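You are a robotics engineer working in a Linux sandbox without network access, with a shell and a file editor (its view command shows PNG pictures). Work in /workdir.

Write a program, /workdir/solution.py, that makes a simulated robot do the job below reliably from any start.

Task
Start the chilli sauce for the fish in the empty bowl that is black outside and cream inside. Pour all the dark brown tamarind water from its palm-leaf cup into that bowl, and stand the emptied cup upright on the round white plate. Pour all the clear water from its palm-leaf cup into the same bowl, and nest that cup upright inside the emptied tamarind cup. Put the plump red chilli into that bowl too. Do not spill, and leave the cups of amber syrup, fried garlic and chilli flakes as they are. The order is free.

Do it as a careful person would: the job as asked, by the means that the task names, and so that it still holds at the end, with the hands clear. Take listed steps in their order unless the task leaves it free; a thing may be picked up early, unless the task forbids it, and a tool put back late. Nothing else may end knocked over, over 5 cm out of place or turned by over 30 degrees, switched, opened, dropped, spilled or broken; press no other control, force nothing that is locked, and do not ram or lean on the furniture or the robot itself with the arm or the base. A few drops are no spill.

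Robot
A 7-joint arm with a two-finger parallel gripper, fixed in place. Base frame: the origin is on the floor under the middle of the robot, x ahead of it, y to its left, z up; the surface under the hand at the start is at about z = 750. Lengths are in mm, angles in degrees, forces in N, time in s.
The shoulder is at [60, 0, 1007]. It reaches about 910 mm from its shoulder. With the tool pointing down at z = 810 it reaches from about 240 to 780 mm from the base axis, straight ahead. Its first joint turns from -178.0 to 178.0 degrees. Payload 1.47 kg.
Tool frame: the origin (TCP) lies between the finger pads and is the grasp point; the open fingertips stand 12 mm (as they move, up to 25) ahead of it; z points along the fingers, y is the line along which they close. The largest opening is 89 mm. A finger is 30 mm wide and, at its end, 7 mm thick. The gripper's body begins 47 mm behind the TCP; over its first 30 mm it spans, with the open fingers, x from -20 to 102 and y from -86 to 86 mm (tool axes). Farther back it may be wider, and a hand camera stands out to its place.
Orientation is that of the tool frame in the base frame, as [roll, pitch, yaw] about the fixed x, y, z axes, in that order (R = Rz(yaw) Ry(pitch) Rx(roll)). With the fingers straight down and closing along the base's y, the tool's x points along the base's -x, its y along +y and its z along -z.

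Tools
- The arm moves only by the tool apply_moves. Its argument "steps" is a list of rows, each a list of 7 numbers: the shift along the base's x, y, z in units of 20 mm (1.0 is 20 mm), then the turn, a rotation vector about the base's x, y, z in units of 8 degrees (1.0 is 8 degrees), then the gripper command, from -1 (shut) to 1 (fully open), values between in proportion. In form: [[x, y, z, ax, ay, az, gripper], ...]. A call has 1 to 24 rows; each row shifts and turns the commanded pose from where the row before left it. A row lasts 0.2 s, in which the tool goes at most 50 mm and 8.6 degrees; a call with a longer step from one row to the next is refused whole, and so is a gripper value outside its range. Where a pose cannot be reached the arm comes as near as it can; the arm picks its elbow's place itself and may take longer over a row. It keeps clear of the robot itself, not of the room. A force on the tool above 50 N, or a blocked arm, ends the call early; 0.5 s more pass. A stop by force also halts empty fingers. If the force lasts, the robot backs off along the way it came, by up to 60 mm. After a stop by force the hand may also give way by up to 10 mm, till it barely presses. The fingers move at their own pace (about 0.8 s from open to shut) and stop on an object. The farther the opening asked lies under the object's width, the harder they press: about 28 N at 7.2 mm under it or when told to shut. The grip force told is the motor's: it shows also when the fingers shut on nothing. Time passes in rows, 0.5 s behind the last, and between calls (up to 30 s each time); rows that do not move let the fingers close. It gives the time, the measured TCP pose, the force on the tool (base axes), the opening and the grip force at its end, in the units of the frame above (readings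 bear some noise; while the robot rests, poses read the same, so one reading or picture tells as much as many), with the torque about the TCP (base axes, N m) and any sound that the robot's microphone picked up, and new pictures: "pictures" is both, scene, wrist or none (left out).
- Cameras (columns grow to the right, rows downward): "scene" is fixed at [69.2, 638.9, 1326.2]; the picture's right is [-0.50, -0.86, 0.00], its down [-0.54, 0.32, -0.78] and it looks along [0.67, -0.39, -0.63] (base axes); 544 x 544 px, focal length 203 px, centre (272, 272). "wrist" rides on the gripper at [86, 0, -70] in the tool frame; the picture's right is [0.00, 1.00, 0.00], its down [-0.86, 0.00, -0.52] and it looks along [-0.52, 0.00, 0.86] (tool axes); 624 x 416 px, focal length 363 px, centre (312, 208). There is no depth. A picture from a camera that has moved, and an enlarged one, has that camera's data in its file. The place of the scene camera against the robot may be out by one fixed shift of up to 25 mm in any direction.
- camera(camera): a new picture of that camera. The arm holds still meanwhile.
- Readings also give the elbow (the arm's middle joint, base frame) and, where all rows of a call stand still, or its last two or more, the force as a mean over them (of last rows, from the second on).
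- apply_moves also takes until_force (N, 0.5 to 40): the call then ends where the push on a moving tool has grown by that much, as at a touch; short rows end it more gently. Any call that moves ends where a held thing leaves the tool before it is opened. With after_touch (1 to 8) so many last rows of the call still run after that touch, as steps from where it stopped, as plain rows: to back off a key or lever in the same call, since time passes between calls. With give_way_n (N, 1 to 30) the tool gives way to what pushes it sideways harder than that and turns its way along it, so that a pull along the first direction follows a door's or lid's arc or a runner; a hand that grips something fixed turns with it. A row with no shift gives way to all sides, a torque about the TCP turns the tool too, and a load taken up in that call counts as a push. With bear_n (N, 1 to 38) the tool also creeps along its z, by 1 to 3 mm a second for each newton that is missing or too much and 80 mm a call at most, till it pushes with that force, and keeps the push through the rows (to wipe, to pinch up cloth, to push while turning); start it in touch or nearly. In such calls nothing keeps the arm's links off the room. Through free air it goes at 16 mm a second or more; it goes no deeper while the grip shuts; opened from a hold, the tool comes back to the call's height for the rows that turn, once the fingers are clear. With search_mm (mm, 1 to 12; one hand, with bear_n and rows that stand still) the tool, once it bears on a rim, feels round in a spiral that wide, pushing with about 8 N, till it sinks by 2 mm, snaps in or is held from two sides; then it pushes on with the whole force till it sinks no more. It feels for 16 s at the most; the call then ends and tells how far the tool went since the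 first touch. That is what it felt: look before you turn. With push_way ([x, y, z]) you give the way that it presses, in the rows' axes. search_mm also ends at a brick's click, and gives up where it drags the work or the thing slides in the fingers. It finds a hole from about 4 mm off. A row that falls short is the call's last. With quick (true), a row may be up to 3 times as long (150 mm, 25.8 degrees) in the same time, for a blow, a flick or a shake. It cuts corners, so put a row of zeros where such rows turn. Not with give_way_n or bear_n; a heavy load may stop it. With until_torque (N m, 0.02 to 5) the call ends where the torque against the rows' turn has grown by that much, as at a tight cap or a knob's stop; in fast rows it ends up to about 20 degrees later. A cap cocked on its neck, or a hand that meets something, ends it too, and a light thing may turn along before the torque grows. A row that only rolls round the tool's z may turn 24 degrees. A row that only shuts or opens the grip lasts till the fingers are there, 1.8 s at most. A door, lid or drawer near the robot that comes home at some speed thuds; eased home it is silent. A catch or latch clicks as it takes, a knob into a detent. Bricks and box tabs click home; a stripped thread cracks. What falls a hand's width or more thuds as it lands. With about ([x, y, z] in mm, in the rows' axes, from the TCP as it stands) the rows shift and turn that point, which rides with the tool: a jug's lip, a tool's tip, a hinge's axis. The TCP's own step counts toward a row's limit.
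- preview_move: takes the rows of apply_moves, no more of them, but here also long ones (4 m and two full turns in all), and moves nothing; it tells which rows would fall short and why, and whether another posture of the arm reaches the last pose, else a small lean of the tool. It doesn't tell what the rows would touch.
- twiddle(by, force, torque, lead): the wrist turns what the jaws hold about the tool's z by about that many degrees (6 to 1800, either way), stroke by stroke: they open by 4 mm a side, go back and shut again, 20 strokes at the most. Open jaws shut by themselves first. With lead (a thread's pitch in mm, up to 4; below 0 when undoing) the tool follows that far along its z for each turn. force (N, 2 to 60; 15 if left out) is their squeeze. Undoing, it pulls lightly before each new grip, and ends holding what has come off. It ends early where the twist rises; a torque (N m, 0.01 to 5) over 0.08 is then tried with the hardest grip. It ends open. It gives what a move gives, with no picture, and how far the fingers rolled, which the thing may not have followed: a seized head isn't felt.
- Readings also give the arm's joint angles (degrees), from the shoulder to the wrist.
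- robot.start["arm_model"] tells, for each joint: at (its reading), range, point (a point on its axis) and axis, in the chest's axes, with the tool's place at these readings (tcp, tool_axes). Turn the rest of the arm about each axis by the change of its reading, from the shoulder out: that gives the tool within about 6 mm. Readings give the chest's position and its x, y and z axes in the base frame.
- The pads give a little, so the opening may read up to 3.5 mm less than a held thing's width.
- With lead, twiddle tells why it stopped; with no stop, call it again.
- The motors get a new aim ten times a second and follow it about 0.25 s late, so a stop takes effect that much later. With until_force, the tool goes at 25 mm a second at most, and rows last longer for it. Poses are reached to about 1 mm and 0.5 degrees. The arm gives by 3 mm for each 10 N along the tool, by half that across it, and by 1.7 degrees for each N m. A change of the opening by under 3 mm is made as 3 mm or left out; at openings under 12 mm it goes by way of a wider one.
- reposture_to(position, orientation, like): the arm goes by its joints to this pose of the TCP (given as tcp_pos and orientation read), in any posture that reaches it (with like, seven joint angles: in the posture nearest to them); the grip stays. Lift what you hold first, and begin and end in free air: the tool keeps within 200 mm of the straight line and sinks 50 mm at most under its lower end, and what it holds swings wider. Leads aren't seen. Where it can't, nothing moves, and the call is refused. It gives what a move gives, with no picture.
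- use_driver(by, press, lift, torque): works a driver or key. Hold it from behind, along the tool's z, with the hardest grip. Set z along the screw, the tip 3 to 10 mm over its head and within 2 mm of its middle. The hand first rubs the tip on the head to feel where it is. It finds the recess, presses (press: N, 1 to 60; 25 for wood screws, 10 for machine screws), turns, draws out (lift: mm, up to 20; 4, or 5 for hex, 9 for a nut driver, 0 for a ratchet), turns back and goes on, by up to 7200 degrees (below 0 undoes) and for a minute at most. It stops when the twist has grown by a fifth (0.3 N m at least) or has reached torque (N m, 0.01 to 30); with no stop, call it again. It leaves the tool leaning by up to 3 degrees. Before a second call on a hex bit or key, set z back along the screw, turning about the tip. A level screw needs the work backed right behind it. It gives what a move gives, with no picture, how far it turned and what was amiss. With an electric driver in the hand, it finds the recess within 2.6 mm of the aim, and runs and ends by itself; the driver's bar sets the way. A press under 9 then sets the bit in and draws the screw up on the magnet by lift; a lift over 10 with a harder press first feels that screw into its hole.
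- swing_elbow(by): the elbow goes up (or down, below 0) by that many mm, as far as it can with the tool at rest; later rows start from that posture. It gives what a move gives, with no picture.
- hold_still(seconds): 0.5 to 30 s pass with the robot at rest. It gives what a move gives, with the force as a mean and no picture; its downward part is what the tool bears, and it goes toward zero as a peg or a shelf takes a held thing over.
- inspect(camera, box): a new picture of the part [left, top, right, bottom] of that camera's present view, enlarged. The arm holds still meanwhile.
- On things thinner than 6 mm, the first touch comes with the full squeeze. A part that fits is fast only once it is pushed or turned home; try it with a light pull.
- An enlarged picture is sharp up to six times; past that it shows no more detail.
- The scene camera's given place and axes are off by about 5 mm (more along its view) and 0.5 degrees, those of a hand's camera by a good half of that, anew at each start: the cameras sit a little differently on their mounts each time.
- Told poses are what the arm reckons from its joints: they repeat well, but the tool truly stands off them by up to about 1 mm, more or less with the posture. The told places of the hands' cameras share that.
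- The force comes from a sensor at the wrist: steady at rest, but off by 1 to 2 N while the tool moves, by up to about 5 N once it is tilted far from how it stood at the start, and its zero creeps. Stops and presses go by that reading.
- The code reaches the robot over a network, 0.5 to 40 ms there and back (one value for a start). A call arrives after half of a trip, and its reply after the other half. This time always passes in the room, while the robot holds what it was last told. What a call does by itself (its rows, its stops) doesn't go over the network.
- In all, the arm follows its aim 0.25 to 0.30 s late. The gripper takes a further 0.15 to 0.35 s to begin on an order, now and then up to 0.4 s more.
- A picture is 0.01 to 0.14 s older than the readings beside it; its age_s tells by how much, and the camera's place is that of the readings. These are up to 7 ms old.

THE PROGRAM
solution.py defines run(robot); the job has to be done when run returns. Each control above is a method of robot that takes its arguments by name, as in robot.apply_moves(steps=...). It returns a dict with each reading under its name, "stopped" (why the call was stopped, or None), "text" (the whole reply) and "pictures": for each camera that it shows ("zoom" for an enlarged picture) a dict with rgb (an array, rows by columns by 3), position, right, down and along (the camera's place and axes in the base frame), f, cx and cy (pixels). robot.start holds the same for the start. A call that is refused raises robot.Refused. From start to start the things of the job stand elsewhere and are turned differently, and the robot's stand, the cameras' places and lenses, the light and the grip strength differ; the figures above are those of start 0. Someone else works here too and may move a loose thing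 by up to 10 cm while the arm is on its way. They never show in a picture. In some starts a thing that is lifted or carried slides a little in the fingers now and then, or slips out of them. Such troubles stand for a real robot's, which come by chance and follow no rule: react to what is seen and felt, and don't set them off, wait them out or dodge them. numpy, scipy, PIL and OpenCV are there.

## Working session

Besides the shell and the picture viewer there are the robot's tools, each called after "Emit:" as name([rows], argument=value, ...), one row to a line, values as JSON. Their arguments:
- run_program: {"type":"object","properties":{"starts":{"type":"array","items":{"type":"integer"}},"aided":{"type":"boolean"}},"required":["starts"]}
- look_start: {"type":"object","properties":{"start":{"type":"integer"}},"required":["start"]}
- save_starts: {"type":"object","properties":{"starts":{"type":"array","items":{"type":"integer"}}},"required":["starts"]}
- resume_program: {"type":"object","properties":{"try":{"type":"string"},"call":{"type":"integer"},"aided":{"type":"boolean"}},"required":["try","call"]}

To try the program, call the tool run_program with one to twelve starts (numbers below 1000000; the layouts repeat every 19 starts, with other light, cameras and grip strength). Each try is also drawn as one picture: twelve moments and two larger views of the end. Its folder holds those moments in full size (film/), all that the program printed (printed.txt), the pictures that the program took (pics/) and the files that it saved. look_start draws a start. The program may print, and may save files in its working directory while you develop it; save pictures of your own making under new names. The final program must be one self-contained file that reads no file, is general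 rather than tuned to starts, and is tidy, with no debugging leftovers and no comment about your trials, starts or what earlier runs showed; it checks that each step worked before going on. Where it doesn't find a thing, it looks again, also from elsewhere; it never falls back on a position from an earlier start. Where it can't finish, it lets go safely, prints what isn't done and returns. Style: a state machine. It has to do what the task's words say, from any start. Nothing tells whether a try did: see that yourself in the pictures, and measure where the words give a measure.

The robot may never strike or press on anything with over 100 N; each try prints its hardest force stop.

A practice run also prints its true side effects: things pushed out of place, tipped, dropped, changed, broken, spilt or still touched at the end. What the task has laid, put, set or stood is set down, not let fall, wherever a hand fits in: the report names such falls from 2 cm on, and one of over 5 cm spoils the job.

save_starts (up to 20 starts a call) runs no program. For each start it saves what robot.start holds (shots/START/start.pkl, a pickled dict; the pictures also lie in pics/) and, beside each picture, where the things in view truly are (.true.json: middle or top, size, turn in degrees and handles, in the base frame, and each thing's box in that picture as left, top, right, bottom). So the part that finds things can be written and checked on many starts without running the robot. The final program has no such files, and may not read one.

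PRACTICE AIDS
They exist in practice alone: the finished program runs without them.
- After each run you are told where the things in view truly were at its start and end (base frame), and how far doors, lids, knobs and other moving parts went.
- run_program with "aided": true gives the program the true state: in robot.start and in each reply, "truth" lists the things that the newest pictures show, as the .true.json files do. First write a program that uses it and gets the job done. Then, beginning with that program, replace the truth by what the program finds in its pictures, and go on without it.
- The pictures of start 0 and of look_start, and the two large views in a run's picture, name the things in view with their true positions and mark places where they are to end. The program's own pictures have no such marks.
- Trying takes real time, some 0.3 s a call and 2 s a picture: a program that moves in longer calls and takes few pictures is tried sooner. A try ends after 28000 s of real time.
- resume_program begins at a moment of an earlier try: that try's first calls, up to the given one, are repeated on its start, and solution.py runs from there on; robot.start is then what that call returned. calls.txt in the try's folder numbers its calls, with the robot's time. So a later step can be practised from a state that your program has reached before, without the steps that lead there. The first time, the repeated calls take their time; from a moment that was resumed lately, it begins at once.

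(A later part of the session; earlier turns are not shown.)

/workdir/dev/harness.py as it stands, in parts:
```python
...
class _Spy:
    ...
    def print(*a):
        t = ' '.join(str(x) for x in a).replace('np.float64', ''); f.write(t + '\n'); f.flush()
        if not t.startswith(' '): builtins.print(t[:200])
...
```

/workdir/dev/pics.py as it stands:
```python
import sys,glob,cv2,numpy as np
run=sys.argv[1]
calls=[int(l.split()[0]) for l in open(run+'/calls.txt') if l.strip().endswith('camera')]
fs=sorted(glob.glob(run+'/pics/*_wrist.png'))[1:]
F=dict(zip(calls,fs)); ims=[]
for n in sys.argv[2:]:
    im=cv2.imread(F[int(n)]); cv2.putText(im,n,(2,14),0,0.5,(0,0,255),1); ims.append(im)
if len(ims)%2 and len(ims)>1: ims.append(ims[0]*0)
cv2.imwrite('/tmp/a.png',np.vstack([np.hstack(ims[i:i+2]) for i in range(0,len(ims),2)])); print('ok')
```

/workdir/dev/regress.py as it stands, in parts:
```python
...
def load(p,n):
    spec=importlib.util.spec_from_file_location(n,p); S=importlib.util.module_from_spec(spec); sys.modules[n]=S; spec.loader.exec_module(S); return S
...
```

```bash
cd /workdir && python3 dev/pics.py runs/076_start1074 181 187 190 192 196 202; python3 - <<'E'
import pickle,numpy as np,glob
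L=pickle.load(open('runs/076_start2006/log.pkl','rb'))
for e in L[0:252]:
    r=e['reply']
    if 'tcp_pos' in r and (e['n']>124 and e['n']<250 and e['n']%1==0) and abs(r['joint angles'][2]-prev)>3: print(e['n'],e['state'],r['clock'],r['tcp_pos'],r['orientation'],r['joint angles'],r['elbow'])
    if 'tcp_pos' in r: prev=r['joint angles'][2]
print('largest |J3| and J1 per run')
for run in sorted(glob.glob('runs/07[456]_*')+glob.glob('runs/068_*')):
    L=pickle.load(open(run+'/log.pkl','rb')); J=np.array([e['reply']['joint angles'] for e in L[3:] if 'joint angles' in e['reply']])
    print(run[5:],'%.0f %.0f'%(np.abs(J[:,2]).max(),np.abs(J[:,0]).max()),end='; ')
E
```

```text
ok
127 nest 209.7 [470.0, 533.7, 883.3] [179.9, 0.4, -38.0] [68.4, 49.6, -28.5, 62.3, 22.7, 73.2, 80.0] [177.0, 225.9, 1162.2]
138 park 226.6 [372.7, 379.7, 969.7] [-179.7, 0.2, -40.3] [85.7, 4.9, -36.4, 111.8, 3.5, 64.0, 88.2] [96.0, 65.1, 1294.9]
140 park 230.4 [380.6, 374.5, 876.5] [-179.8, 0.1, 49.2] [79.0, 12.3, -30.9, 119.4, 8.5, 50.4, -6.0] [107.0, 99.1, 1283.9]
152 pick 249.0 [381.7, 374.3, 851.3] [-179.9, 0.2, 49.5] [79.0, 15.3, -30.9, 120.6, 10.8, 47.0, -8.0] [109.9, 112.9, 1278.0]
161 nest 262.0 [469.9, 532.1, 881.8] [179.8, -0.3, -38.0] [72.7, 51.7, -36.7, 62.3, 28.8, 74.6, 77.5] [166.0, 234.9, 1156.0]
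167 park 268.7 [372.2, 382.0, 969.6] [179.9, -0.9, -40.5] [99.8, 7.0, -50.8, 111.1, 5.0, 64.6, 87.5] [88.0, 75.2, 1294.0]
169 park 272.5 [380.9, 374.6, 876.0] [-179.9, -0.1, 49.1] [87.2, 13.7, -39.6, 119.5, 11.5, 50.4, -8.0] [99.1, 106.9, 1282.0]
172 park 276.8 [375.5, 379.0, 819.6] [157.4, -0.5, 49.6] [103.3, 27.0, -47.6, 120.8, -4.1, 43.5, 12.0] [59.8, 168.9, 1252.0]
178 park 286.9 [375.2, 378.6, 851.3] [157.5, -0.5, 49.6] [105.6, 23.0, -50.2, 119.8, -6.7, 47.9, 12.5] [59.9, 150.9, 1264.0]
182 pick 292.5 [354.4, 344.1, 913.7] [-179.9, -21.3, 49.7] [105.1, -18.9, -57.1, 144.5, -32.6, 27.8, 23.4] [119.9, -54.1, 1292.9]
184 pick 294.8 [378.0, 373.7, 851.1] [-179.9, -0.1, 52.7] [107.1, 24.8, -61.2, 120.5, 28.6, 50.5, -23.4] [61.0, 153.1, 1262.0]
186 pick 296.6 [377.3, 374.1, 831.4] [-179.9, -0.1, 53.2] [104.7, 26.7, -58.1, 121.2, 31.0, 48.2, -25.4] [63.8, 162.9, 1256.0]
188 pick 298.8 [377.2, 373.9, 796.0] [-179.9, 0.0, 52.6] [100.4, 30.5, -52.8, 121.8, 35.5, 44.4, -27.9] [68.9, 181.0, 1242.9]
192 pick 304.1 [376.7, 374.3, 889.0] [180.0, 0.1, 52.6] [111.3, 20.9, -66.0, 118.3, 23.3, 55.3, -19.7] [60.1, 133.1, 1273.3]
193 nest 307.9 [471.0, 533.4, 882.8] [179.8, 0.4, -38.1] [80.5, 60.2, -58.1, 59.8, 48.4, 81.9, 70.7] [148.0, 256.9, 1129.1]
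199 park 314.5 [374.7, 379.8, 969.5] [179.8, 0.3, -40.6] [124.8, 32.7, -88.8, 109.0, 34.5, 73.7, 65.7] [11.9, 161.0, 1253.0]
201 park 318.3 [380.1, 374.5, 877.8] [180.0, 0.5, 49.4] [108.7, 22.7, -63.8, 118.1, 25.0, 54.7, -17.9] [60.9, 142.9, 1268.0]
202 park 320.1 [380.4, 375.6, 821.1] [179.9, 0.5, 49.3] [102.2, 28.4, -55.8, 120.2, 31.9, 48.1, -22.2] [67.2, 170.9, 1250.9]
208 park 329.6 [380.9, 375.8, 856.5] [-180.0, 0.4, 49.6] [105.2, 24.3, -59.7, 119.0, 26.8, 51.9, -19.2] [66.0, 152.0, 1262.9]
211 pick 333.5 [353.5, 344.5, 913.4] [179.9, -21.5, 49.6] [169.5, 21.3, -118.6, 144.2, 37.7, 29.1, -27.3] [-12.9, 61.0, 1288.9]
213 pick 335.9 [383.6, 374.3, 851.2] [180.0, 0.0, 50.6] [105.6, 25.4, -60.4, 119.4, 28.8, 51.1, -21.9] [64.0, 155.9, 1259.9]
217 pick 340.0 [383.2, 374.8, 796.6] [-179.9, -0.1, 51.1] [99.2, 31.0, -52.3, 120.7, 35.5, 44.8, -26.6] [71.8, 183.1, 1242.1]
221 pick 345.3 [383.1, 375.5, 888.7] [179.9, 0.3, 50.6] [108.3, 21.2, -63.7, 117.1, 23.1, 55.6, -18.0] [64.0, 136.1, 1272.0]
222 nest 348.9 [470.6, 533.1, 882.7] [-179.9, -0.3, -38.1] [80.9, 59.3, -57.0, 60.9, 46.7, 80.6, 71.1] [145.9, 256.2, 1131.9]
228 park 355.5 [373.6, 379.7, 968.5] [-179.9, 0.1, -41.0] [125.7, 32.7, -89.3, 109.7, 34.5, 73.0, 66.2] [9.9, 160.1, 1253.1]
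230 park 359.3 [380.0, 376.1, 878.0] [179.9, -0.2, 49.1] [109.0, 22.0, -63.7, 118.6, 24.6, 53.6, -17.1] [62.0, 139.7, 1269.8]
231 park 361.2 [380.0, 374.8, 821.1] [-179.8, 0.0, 49.5] [101.9, 27.7, -55.4, 120.8, 31.6, 47.2, -22.3] [69.1, 168.2, 1253.1]
237 park 370.8 [380.5, 374.8, 855.7] [-179.7, 0.1, 49.5] [104.9, 23.6, -59.3, 119.6, 26.7, 51.1, -19.1] [67.1, 149.0, 1265.1]
242 pick 377.0 [382.0, 373.8, 850.7] [179.9, -0.1, 50.4] [171.1, -26.5, -117.6, 119.7, -30.5, 51.4, 20.5] [217.9, 21.8, 1258.0]
largest |J3| and J1 per run
068_start1 106 63; 068_start20 105 64; 068_start27 112 136; 068_start39 106 63; 068_start58 160 156; 068_start65 127 161; 068_start7 53 92; 068_start8 107 97; 074_start1001 44 57; 074_start1009 54 99; 074_start1050 35 52; 074_start1086 36 55; 074_start1093 36 73; 074_start20 106 64; 074_start26 53 88; 074_start65 112 142; 075_start1001 45 60; 075_start1013 72 100; 075_start1043 47 57; 075_start1050 36 42; 075_start1066 63 114; 075_start1074 60 116; 075_start1078 126 157; 075_start20 106 71; 076_start1074 36 74; 076_start1078 66 122; 076_start2000 36 42; 076_start2001 60 89; 076_start2002 52 91; 076_start2003 106 72; 076_start2004 48 76; 076_start2005 36 72; 076_start2006 119 176; 076_start2007 47 70; 
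```

View /tmp/a.png

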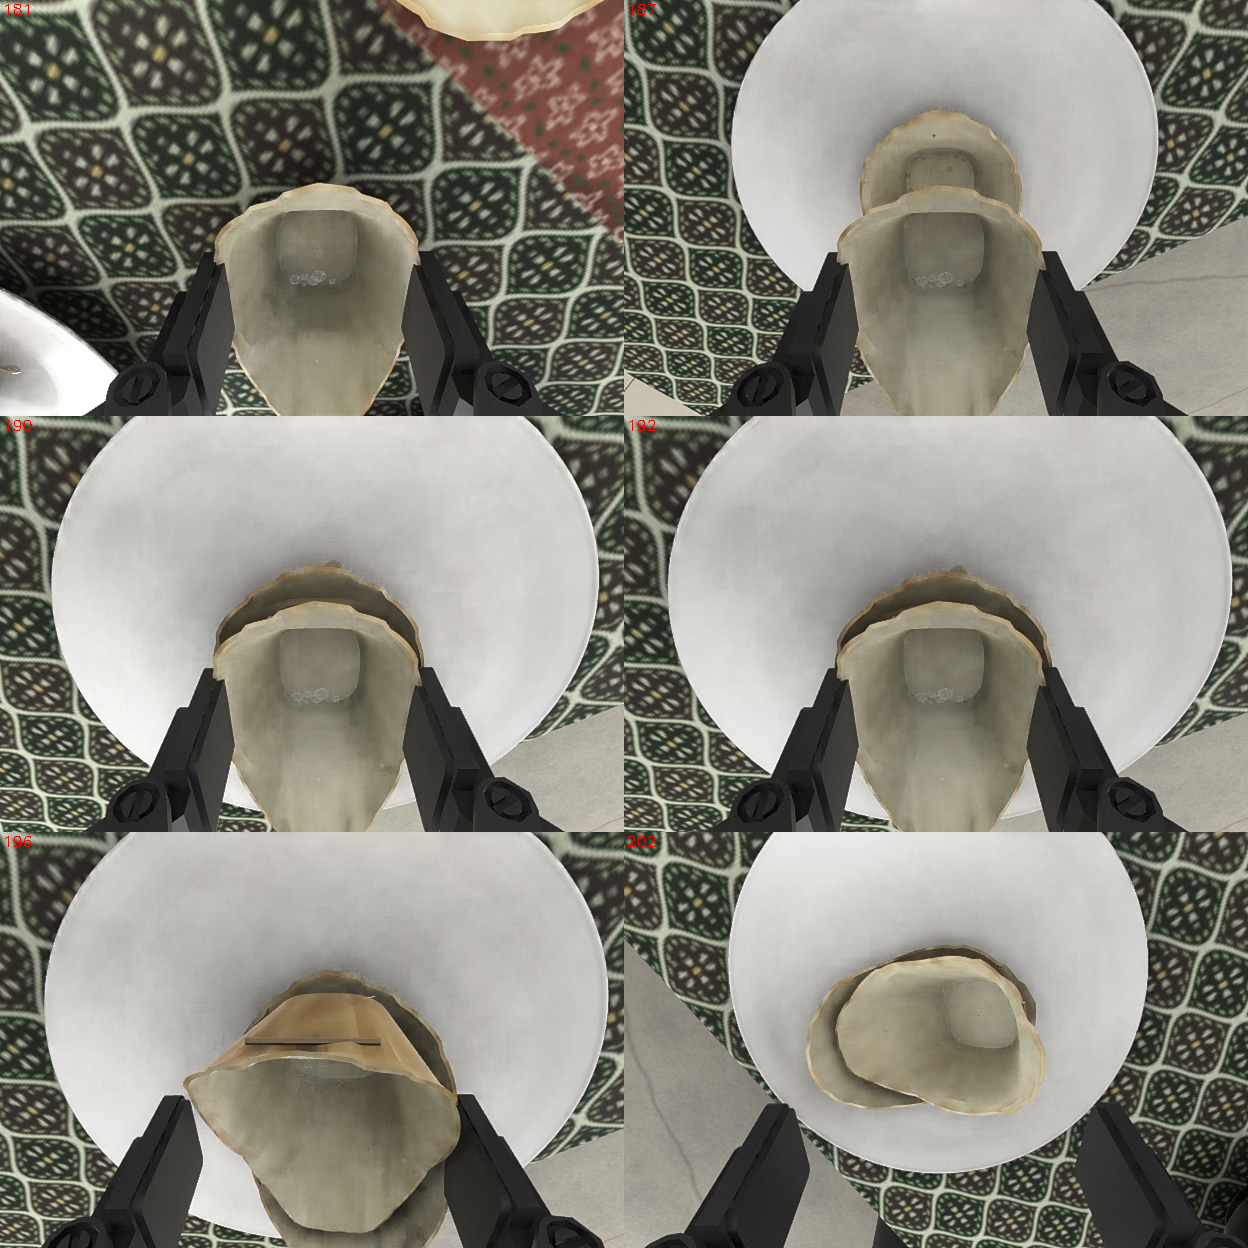

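```bash
cd /workdir && cat dev/expbase.py; echo ------; cat dev/rel2.py; echo ------; cat dev/cyc3.py; echo -----; cat dev/pivot.py; ls -t dev | head -30
```

```text
def setup(robot):
    class R2:
        Refused=robot.Refused; start=robot.start
        def __getattr__(s,n): return getattr(robot,n)
    Kinematics.__init__=lambda s,st: setattr(s,'shoulder',np.array([60.,0,1007]))
    r0=robot.hold_still(seconds=0.5); R2.start=r0
    arm=Arm(R2())
    def truth():
        arm._call('camera',camera='wrist')
        d={t['name']:t for t in arm.reading['truth']}
        return d.get('tamarind cup'),d.get('water cup')
    return arm,truth
def near(y,ref): return y+(0 if abs(wrap(y-ref))<90 else 180)
------
exec(open('/workdir/dev/lib.py').read())
def pose_of(e,l):
    tcp=np.array(l['tcp_pos']); R=Rotation.from_euler('xyz',l['orientation'],degrees=True).as_matrix()
    ax=R@e['hold'][1].T; return tcp-ax@e['hold'][0],ax
def lk(before, after, points, play,s1,s2,er):
    inner = np.s_[play:len(before.hidden) - play, play:before.hidden.shape[1] - play]
    mask = cv2.erode(before.silhouette(points) & (1 - before.hidden), disc(er)).astype(np.float32)
    shades = [np.log(view.rgb[..., 1] + 10) for view in (before, after)]
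    then, now = (cv2.GaussianBlur(shade, (0, 0), s1) - cv2.GaussianBlur(shade, (0, 0), s2) for shade in shades)
    return float(cv2.matchTemplate(now, then[inner], cv2.TM_CCORR_NORMED, mask=mask[inner]).max())
R=[]
for run in sys.argv[1:]:
    V=runviews(run)
    for (e,l,mk),(e1,l1,mk1) in zip(V,V[1:]):
        if e['held'] and not e1['held'] and e['state']=='nest':
            at,ax=pose_of(e,l); pts=(SHAPES['water'].rim*(0.95,0.9,1)@turn(e['flip']).T)@ax.T+at
            a,b=mk(),mk1()
            R.append([tru(e1,'water cup')['tilt']]+[lk(a,b,pts,12,*p) for p in ((1,3,25),(2,6,9),(2,6,25),(3,9,35),(4,12,45))])
R=np.array(R); print(R[R[:,0]>10]); print(np.sort(R[R[:,0]<10],0)[:4])
------

def run(robot):
    np.set_printoptions(suppress=True, precision=1)
    job=Job(robot); arm=job.arm; rng=np.random.default_rng(1)
    def tr():
        arm.look(); return [t for t in arm.reading['truth'] if t['name']==NAME+' cup'][0]
    arm.grip(OPEN)
    arm.reposture(job.viewpoint(np.array([520.,250,TABLE]),520.0,180.0,CAMERA_LEAN,CAMERA_LEAN))
    GRIP_HEIGHT[NAME]=HEIGHT; W=GRIP_WIDTH[NAME]; out=[]
    for k in range(CYCLES):
        if k==0 or out[-1]!='.' or k%5==0: T=tr()
        else: T['centre'][2]=z0
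        if T['tilt']>10: break
        thing=Thing(NAME,np.array([*T['centre'][:2],TABLE])+np.r_[rng.normal(0,1,2),0],T['yaw']+rng.normal(0,1.5))
        grasp=job.plan_grasp(thing,OPEN); (k==0 or out[-1][0]=='L') and job.travel(grasp.shifted(UP*36))
        arm.move(grasp,speed=100)
        arm.grip(W+6); arm.grip(W-UNDER); w=arm.opening; z=arm.tool[0][2]; z0=T['centre'][2]
        try:
            arm.move(arm.pose.shifted(UP*45),speed=70); arm.wait(0.8); T=tr()
            slid=round(arm.tool[0][2]-z-T['centre'][2]+z0)
            out.append('.' if abs(slid)<2 and T['tilt']<3 else '%.1f/%d/%d'%(arm.opening,slid,T['tilt']))
            arm.move(arm.pose.at_height(z+slid+0.5),speed=70); arm.grip(OPEN)
        except Setback as s:
            out.append('LOST@%.0f'%(arm.tool[0][2]-z)); arm.move(arm.pose.at_height(880)); arm.grip(OPEN)
        arm.move(arm.pose.at_height(z+30))
    print(' '.join(out))
    arm.move(arm.pose.at_height(900)); arm.move(Pose(np.array([300.,-250,900]),arm.outward([300,-250]))); arm.look()
-----
import sys,glob,cv2,json,numpy as np
def band(im):
    g=np.log(im[...,1].astype(np.float32)+10); return cv2.GaussianBlur(g,(0,0),1)-cv2.GaussianBlur(g,(0,0),3)
def shift(a,b,box,play=14):
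    x0,y0,x1,y1=box; y1=min(y1,416-play)
    m=cv2.matchTemplate(b[y0-play:y1+play,x0-play:x1+play],a[y0:y1,x0:x1],cv2.TM_CCOEFF_NORMED)
    i,j=np.unravel_index(m.argmax(),m.shape); return '%3d %3d %.2f(%.2f)'%(j-play,i-play,m.max(),m[play,play])
sheet=[]
for run in sys.argv[1:]:
    C=[(int(l.split()[0]),l.split()[-1]) for l in open(run+'/calls.txt')]
    cams=[n for n,k in C if k=='camera']; fs=sorted(glob.glob(run+'/pics/*_wrist.png'))[1:]; F=dict(zip(cams,fs))
    z={n:json.load(open(F[n][:-3]+'json'))['position'][2] for n in cams if n in F}
    c=[(a,b,d) for a,b,d in zip(cams,cams[1:],cams[2:]) if d in z and 872<z[b]<886 and 1<z[a]-z[b]<6 and abs(z[d]-z[b])<1.5]
    if not c: print(run,'none'); continue
    a,b,d=c[-1]; A,B,D=(cv2.imread(F[n]) for n in (a,b,d))
    print('%-22s'%run[5:],b,'dz %.1f'%(z[a]-z[b]),'| touch floor',shift(band(A),band(B),(262,235,362,320)),'| release floor',shift(band(B),band(D),(262,235,362,320)))
lg2.sh
t3.py
t1.py
t2.py
bright.py
flipm.py
freeh2.py
freeh.py
cupfit.py
regress.py
plate1.py
pivot2.py
pivot.py
tilt1.py
nest4.py
x2.py
x1.py
reachmap2.py
reachmap4.py
reachmap3.py
reachmap.py
mid.py
ends.py
final_v2.py
fn.sh
cyc3.py
polls.py
cyc2.py
cycexp.py
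slipexp.py
```

```bash
cd /workdir && ls && wc -l src/*.py && cat mk.sh mkx.sh && cat src/a_head.py
```

```text
__pycache__
dev
mk.sh
mkx.sh
ov.py
pics
runs
shots
solution.py
src
start0
  116 src/a_head.py
  397 src/b_see.py
  275 src/c_arm.py
  555 src/d_job.py
 1343 total
cd /workdir
cat src/a_head.py src/b_see.py src/c_arm.py src/d_job.py > solution.py
[ "$1" = final ] || cat dev/harness.py >> solution.py
python3 -m py_compile solution.py
cd /workdir; cat src/a_head.py src/b_see.py src/c_arm.py src/d_job.py > solution.py; echo "$2" >> solution.py; cat dev/$1.py >> solution.py
"""Start the chilli sauce: chilli, tamarind water and clear water go into the bowl, the cups onto the plate.

Lengths are in mm, angles in degrees, places in the base frame. The job is the state machine `Job`.
"""
from collections import Counter
from dataclasses import dataclass, replace

import cv2
import numpy as np
from scipy import ndimage
from scipy.optimize import least_squares
from scipy.spatial.transform import Rotation

TABLE = 750.0
WORK_AREA = (150.0, 790.0, -480.0, 780.0)       # x from, x to, y from, y to

CAMERA = np.array([86.0, 0.0, -70.0])           # the wrist camera in the tool frame
CAMERA_LEAN = 31.0
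OPEN = 89.0
HANDY = (255.0, 675.0)                          # distances from the shoulder's axis at which the hand turns freely
DOWN = np.diag([-1.0, 1.0, -1.0])               # fingers down, camera behind the heading
UP = np.array([0.0, 0.0, 1.0])


# ---------------------------------------------------------------- geometry

def wrap(angle):
    return (angle + 180.0) % 360.0 - 180.0


def turn(yaw, pitch=0.0, roll=0.0):
    return Rotation.from_euler("ZXY", [yaw, roll, pitch], degrees=True).as_matrix()


def heading(yaw):
    return np.array([np.cos(np.radians(yaw)), np.sin(np.radians(yaw)), 0.0])


def apart(a, b):
    return float(np.hypot(a[0] - b[0], a[1] - b[1]))


def tip_length(opening):
    """How far the fingertips stand ahead of the TCP."""
    return float(np.interp(opening, [15, 45, 59, 75, OPEN], [25.1, 23.4, 21.0, 17.0, 12.3]))


# ---------------------------------------------------------------- the things

@dataclass(frozen=True, eq=False)
class Shape:
    """A vessel, known by its rim: points round it, counter-clockwise, from the middle of its foot."""
    rim: np.ndarray
    round: bool

    @property
    def length(self):
        return float(np.ptp(self.rim[:, 0]))

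    @property
    def width(self):
        return float(np.ptp(self.rim[:, 1]))

    @property
    def height(self):
        return float(self.rim[:, 2].mean())


def round_shape(radius, height):
    return Shape(np.array([heading(a) * radius + UP * height for a in range(0, 360, 4)]), True)


def boat_shape(*scale):
    """A palm-leaf cup: a boat with its low end toward +x and its high end toward -x."""
    side = np.array([(51, 0, 33.8), (49.2, 8.1, 33.8), (44.9, 16, 33.3), (39, 24, 31.8), (29.2, 31.1, 30.7),
                     (15.2, 35, 30.7), (0, 35.6, 30.6), (-15, 34.5, 30.3), (-29, 31, 32), (-39.5, 24.3, 36.6),
                     (-45.5, 16.1, 41.5), (-48.9, 8, 43.7), (-50.2, 0, 44.1)])
    loop = np.vstack([side, side[-2::-1] * (1, -1, 1)])
    steps = np.arange(0, len(loop) - 1, 1 / 3)
    return Shape(np.stack([np.interp(steps, range(len(loop)), c) for c in loop.T], 1) * scale, False)


SHAPES = {
    "bowl": round_shape(74.3, 67.0),
    "plate": round_shape(100.2, 19.0),
    "tamarind": boat_shape(1.0, 1.0, 1.0),
    "water": boat_shape(0.923, 0.922, 1.09),
    "syrup": boat_shape(1.173, 1.187, 0.93),
    "garlic": boat_shape(0.923, 0.922, 0.93),
}

LEAF = np.array([1.0, 0.985, 0.86])             # the colour of palm leaf in white light
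GRIP_WIDTH = {"tamarind": 64.0, "water": 59.0, "chilli": 19.0}
GRIP_HEIGHT = {"tamarind": 25.0, "water": 27.0, "chilli": 27.5}     # of the TCP over the thing's foot
NEST_GRIP_HEIGHT = 46.0                         # keeps the fingertips above the lower cup's rim
PLATE_FLOOR = TABLE + 6.5
NEST_FLOOR = PLATE_FLOOR + 5.2
OBSTACLES = {                                   # radius and top of a cylinder round the thing
    "bowl": (76.0, 819.0), "plate": (100.0, 771.0), "bottle": (50.0, 1050.0),
    "tamarind": (46.0, 795.0), "water": (43.0, 799.0), "syrup": (54.0, 792.0), "garlic": (43.0, 792.0),
}


@dataclass
class Thing:
    """Something seen: where its foot is, which way it points and how well the picture bears that out."""
    kind: str
    at: np.ndarray
    yaw: float = 0.0
    support: float = 1.0
    seen: float = 1.0

    def points(self, local):
        return local @ turn(self.yaw).T + self.at
```

```bash
cd /workdir && cat src/c_arm.py
```

```text
# ---------------------------------------------------------------- moving

class Setback(Exception):
    """A step did not work out; the state machine decides how to go on."""


class Dropped(Setback):
    """The held thing has left the fingers."""


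@dataclass(frozen=True, eq=False)
class Pose:
    """Place and attitude of the hand or of what it holds. A positive pitch dips the end at the heading."""
    at: np.ndarray
    yaw: float
    pitch: float = 0.0
    roll: float = 0.0

    @property
    def axes(self):
        return turn(self.yaw, self.pitch, self.roll)

    def points(self, local):
        return local @ self.axes.T + self.at

    def shifted(self, by):
        return replace(self, at=self.at + by)

    def at_height(self, z):
        return replace(self, at=np.array([self.at[0], self.at[1], z]))


@dataclass(frozen=True, eq=False)
class Hold:
    """Where the tool is in the frame of the held thing."""
    shift: np.ndarray
    axes: np.ndarray

    def tool(self, pose):
        return pose.at + pose.axes @ self.shift, pose.axes @ self.axes


BARE = Hold(np.zeros(3), DOWN)


def finger_points(opening, side):
    """Corners of one finger and its linkage in the tool frame."""
    tip = tip_length(opening)
    return np.array([(x, side * (opening / 2 + y), z) for x in (-16, 16)
                     for y, z in ((-1, tip), (8, tip), (-1, -47), (25, tip - 38), (42, -47))])


def hand_points(opening):
    """Points on the outside of the fingers, the gripper's body, the camera and the wrist."""
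    body = [(x, y, z) for x, y in ((-22, 0), (-22, 45), (-22, -45), (60, 0), (104, 18), (104, -18)) for z in (-47, -95)]
    wrist = [(48 * c, 48 * s, z) for c, s, _ in map(heading, range(0, 360, 60)) for z in (-130, -200, -280)]
    return np.vstack([finger_points(opening, 1), finger_points(opening, -1), body, wrist])


class Kinematics:
    """The arm's joints, to tell beforehand which poses it reaches with its elbow up."""
    EASY = np.array([(-120, 120), (-48, 100), (-1, 1), (38, 174), (-120, 120), (-20, 150), (-169, 169)])

    def __init__(self, start):
        model = start["arm_model"]
        chest, origin = np.array(start["chest axes"]), np.array(start["chest position"])
        self.angles = np.array(model["at"])
        self.points = np.array(model["point"]) @ chest + origin
        self.axes = np.array(model["axis"]) @ chest
        self.axes /= np.linalg.norm(self.axes, axis=1, keepdims=True)
        self.tcp = np.array(model["tcp"]) @ chest + origin
        self.tool_axes = (np.array(model["tool_axes"]) @ chest).T
        self.shoulder = self.points[0]

    def bearing(self, place):
        return float(np.degrees(np.arctan2(place[1] - self.shoulder[1], place[0] - self.shoulder[0])))

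    def forward(self, angles):
        spin, shift, points, axes = np.eye(3), np.zeros(3), [], []
        turns = Rotation.from_rotvec(self.axes * (angles - self.angles)[:, None], degrees=True).as_matrix()
        for point, axis, joint in zip(self.points, self.axes, turns):
            points.append(spin @ point + shift)
            axes.append(spin @ axis)
            shift = shift + spin @ (point - joint @ point)
            spin = spin @ joint
        return spin @ self.tcp + shift, spin @ self.tool_axes, np.array(points), np.array(axes)

    def posture(self, tcp, tool_axes):
        """Joint angles for this tool pose, or None if it is not within easy reach."""
        bearing = self.bearing(tcp)
        facing = np.degrees(np.arctan2(-tool_axes[0, 1], tool_axes[1, 1]))
        angles = np.array([bearing, 10, 0, 100, 0, 70, wrap(bearing + 180 - facing)], float)
        for _ in range(30):
            place, attitude, points, axes = self.forward(angles)
            miss = np.r_[(tcp - place) / 300, Rotation.from_matrix(tool_axes @ attitude.T).as_rotvec()]
            if np.abs(miss).max() < 5e-4:
                easy = np.all((angles >= self.EASY[:, 0]) & (angles <= self.EASY[:, 1]))
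                return angles if easy else None
            jacobian = np.vstack([np.cross(axes, place - points).T / 300, axes.T])
            jacobian[:, 2] = 0
            change = jacobian.T @ np.linalg.solve(jacobian @ jacobian.T + 1e-4 * np.eye(6), miss)
            angles += np.degrees(change * min(1.0, 0.4 / np.abs(change).max()))
        return None


class Arm:
    """Smooth, checked moves of the hand or of what it holds, and pictures from the wrist."""

    def __init__(self, robot):
        self.robot = robot
        self.reading = robot.start
        self.joints = Kinematics(robot.start)
        self.command = float(np.clip(2 * self.opening / OPEN - 1, -1, 1))
        self.hold = BARE
        self.mount_error = np.zeros(6)

    @property
    def opening(self):
        return self.reading["width"]

    @property
    def holding(self):
        return self.hold is not BARE

    @property
    def tool(self):
        attitude = Rotation.from_euler("xyz", self.reading["orientation"], degrees=True)
        return np.array(self.reading["tcp_pos"], float), attitude.as_matrix()

    @property
    def pose(self):
        tcp, tool_axes = self.tool
        axes = tool_axes @ self.hold.axes.T
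        yaw, roll, pitch = Rotation.from_matrix(axes).as_euler("ZXY", degrees=True)
        return Pose(tcp - axes @ self.hold.shift, yaw, pitch, roll)

    def outward(self, place, twist=0.0):
        """The yaw that has the camera facing away from the robot, plus a twist of the last joint."""
        return self.joints.bearing(place) + 180.0 + twist

    def handier(self, place, play):
        """The place, shifted by up to play if it is awkwardly near to the robot or far from it."""
        radius = apart(place, self.joints.shoulder)
        return place + heading(self.joints.bearing(place)) * np.clip(np.clip(radius, *HANDY) - radius, -play, play)

    def twist(self, pose):
        return wrap(pose.yaw - self.outward(pose.at))

    def reaches(self, pose):
        return self.joints.posture(*self.hold.tool(pose)) is not None

    def hand(self, pose, opening=None):
        tcp, tool_axes = self.hold.tool(pose)
        return hand_points(opening or self.opening) @ tool_axes.T + tcp

    def between(self, start, goal, share, tuck=0.0):
        """A pose on the way: straight, but round the robot's column and never through the last joint's end."""
        at = start.at + (goal.at - start.at) * share
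        radius = apart(at, self.joints.shoulder)
        least = min(apart(start.at, self.joints.shoulder), apart(goal.at, self.joints.shoulder), 300.0)
        wanted = max(radius - tuck * np.sin(np.pi * share), least)
        at = at + heading(self.joints.bearing(at)) * (wanted - radius)
        twist, pitch, roll = (a + (b - a) * share for a, b in (
            (self.twist(start), self.twist(goal)), (start.pitch, goal.pitch), (start.roll, goal.roll)))
        return Pose(at, self.outward(at, twist), pitch, roll)

    def move(self, goal, speed=200.0, spin=38.0, tuck=0.0):
        """Go to the goal, easing in and out; speed and spin are the top rates, per second."""
        start = self.pose
        self.follow(lambda share: self.between(start, goal, share, tuck), speed, spin)

    def follow(self, path, speed, spin):
        tools = [self.hold.tool(path(share)) for share in np.linspace(0, 1, 21)]
        steps = np.array([self._step(a, b) for a, b in zip(tools, tools[1:])])
        seconds = 20 * max(np.linalg.norm(steps[:, :3], axis=1).max() / speed,
                           np.linalg.norm(steps[:, 3:], axis=1).max() / spin)
        parts = int(np.ceil(seconds / 4.0 + 1e-6))
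        rates = np.ones(int(np.ceil(seconds / parts / 0.2)) + 3)
        ramp = np.minimum(np.arange(len(rates)), np.arange(len(rates))[::-1])
        rates = np.minimum((ramp + 1) / 4.0, rates)
        for part in range(parts):
            poses = [path((part + share) / parts) for share in np.cumsum(rates) / rates.sum()]
            self._run(poses)
            if self.reading["stopped"]:
                raise Setback(f"the move was stopped ({self.reading['stopped']})")
            short = self._step(self.tool, self.hold.tool(poses[-1]))
            if np.linalg.norm(short[:3]) > 8 or np.linalg.norm(short[3:]) > 6:
                raise Setback("the arm fell short of its goal")

    def lower(self, goal, force=3.5, step=3.0):
        """Go slowly to the goal; tells whether a touch ended the move."""
        start = self.pose
        count = int(np.clip(np.linalg.norm(goal.at - start.at) / step, 2, 24))
        return self.feel([self.between(start, goal, share) for share in np.arange(1, count + 1) / count], force)

    def feel(self, poses, force):
        """Go slowly through these poses; tells whether a touch with this force ended the move."""
        self._run(poses, until_force=force)
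        return bool(self.reading["stopped"])

    def reposture(self, pose):
        """Go by the joints to the elbow-up posture for this pose."""
        tcp, tool_axes = self.hold.tool(pose)
        angles = self.joints.posture(tcp, tool_axes)
        if angles is None:
            raise Setback("the pose is out of reach")
        orientation = Rotation.from_matrix(tool_axes).as_euler("xyz", degrees=True)
        self._call("reposture_to", position=tcp.tolist(), orientation=orientation.tolist(), like=angles.tolist())

    def grip(self, opening):
        self.command = float(np.clip(2 * opening / OPEN - 1, -1, 1))
        self._call("apply_moves", steps=[[0, 0, 0, 0, 0, 0, self.command]])

    def close_on(self, width, gently):
        """Close on a thing of about this width, if gently then step by step; tells whether it is held."""
        for opening in np.arange(width + 7, width - 12, -3.0) if gently else (width + 6, width - 14):
            self.grip(opening)
            if self.reading["grasp_force"] >= 5.0:
                return abs(self.opening - width) < 6
        return False

    def take_up(self, pose):
        """From now on, move the thing in the fingers, which has this pose."""
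        tcp, tool_axes = self.tool
        self.hold = Hold(pose.axes.T @ (tcp - pose.at), pose.axes.T @ tool_axes)

    def let_go(self, opening):
        """Ease the grip first, so that the thing settles between the fingers, then open."""
        self.hold = BARE
        self.grip(self.opening + 3.5)
        self.grip(opening)

    def wait(self, seconds):
        self._call("hold_still", seconds=seconds)

    def look(self):
        self._call("camera", camera="wrist")
        return self.view()

    def view(self):
        view = View(self.reading["pictures"]["wrist"], self.mount_error)
        tcp, tool_axes = self.tool
        for side in (1, -1):
            view.hide(finger_points(self.opening, side) @ tool_axes.T + tcp)
        return view

    @staticmethod
    def _step(a, b):
        return np.r_[b[0] - a[0], Rotation.from_matrix(b[1] @ a[1].T).as_rotvec(degrees=True)]

    def _run(self, poses, **options):
        tools = [self.tool] + [self.hold.tool(pose) for pose in poses]
        rows = [(self._step(a, b) / (20, 20, 20, 8, 8, 8)).tolist() + [self.command] for a, b in zip(tools, tools[1:])]
        self._call("apply_moves", steps=rows, **options)

    def _call(self, name, **arguments):
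        try:
            reply = getattr(self.robot, name)(**arguments)
        except self.robot.Refused as refusal:
            raise Setback(f"{name} was refused ({refusal})") from None
        self.reading = {**self.reading, **reply}
        if self.holding and self.reading["grasp_force"] < 2.0:
            self._regain_grip()

    def _regain_grip(self):
        """Tighten a grip that has gone slack; if the fingers meet nothing, the thing is gone."""
        hold, stopped, self.hold = self.hold, self.reading["stopped"], BARE
        for _ in range(2):
            self.grip(max(self.opening - 3.5, 4.0))
            if self.reading["grasp_force"] >= 2.0:
                self.hold, self.reading["stopped"] = hold, stopped
                return
        raise Dropped("the thing slipped out of the fingers")
```

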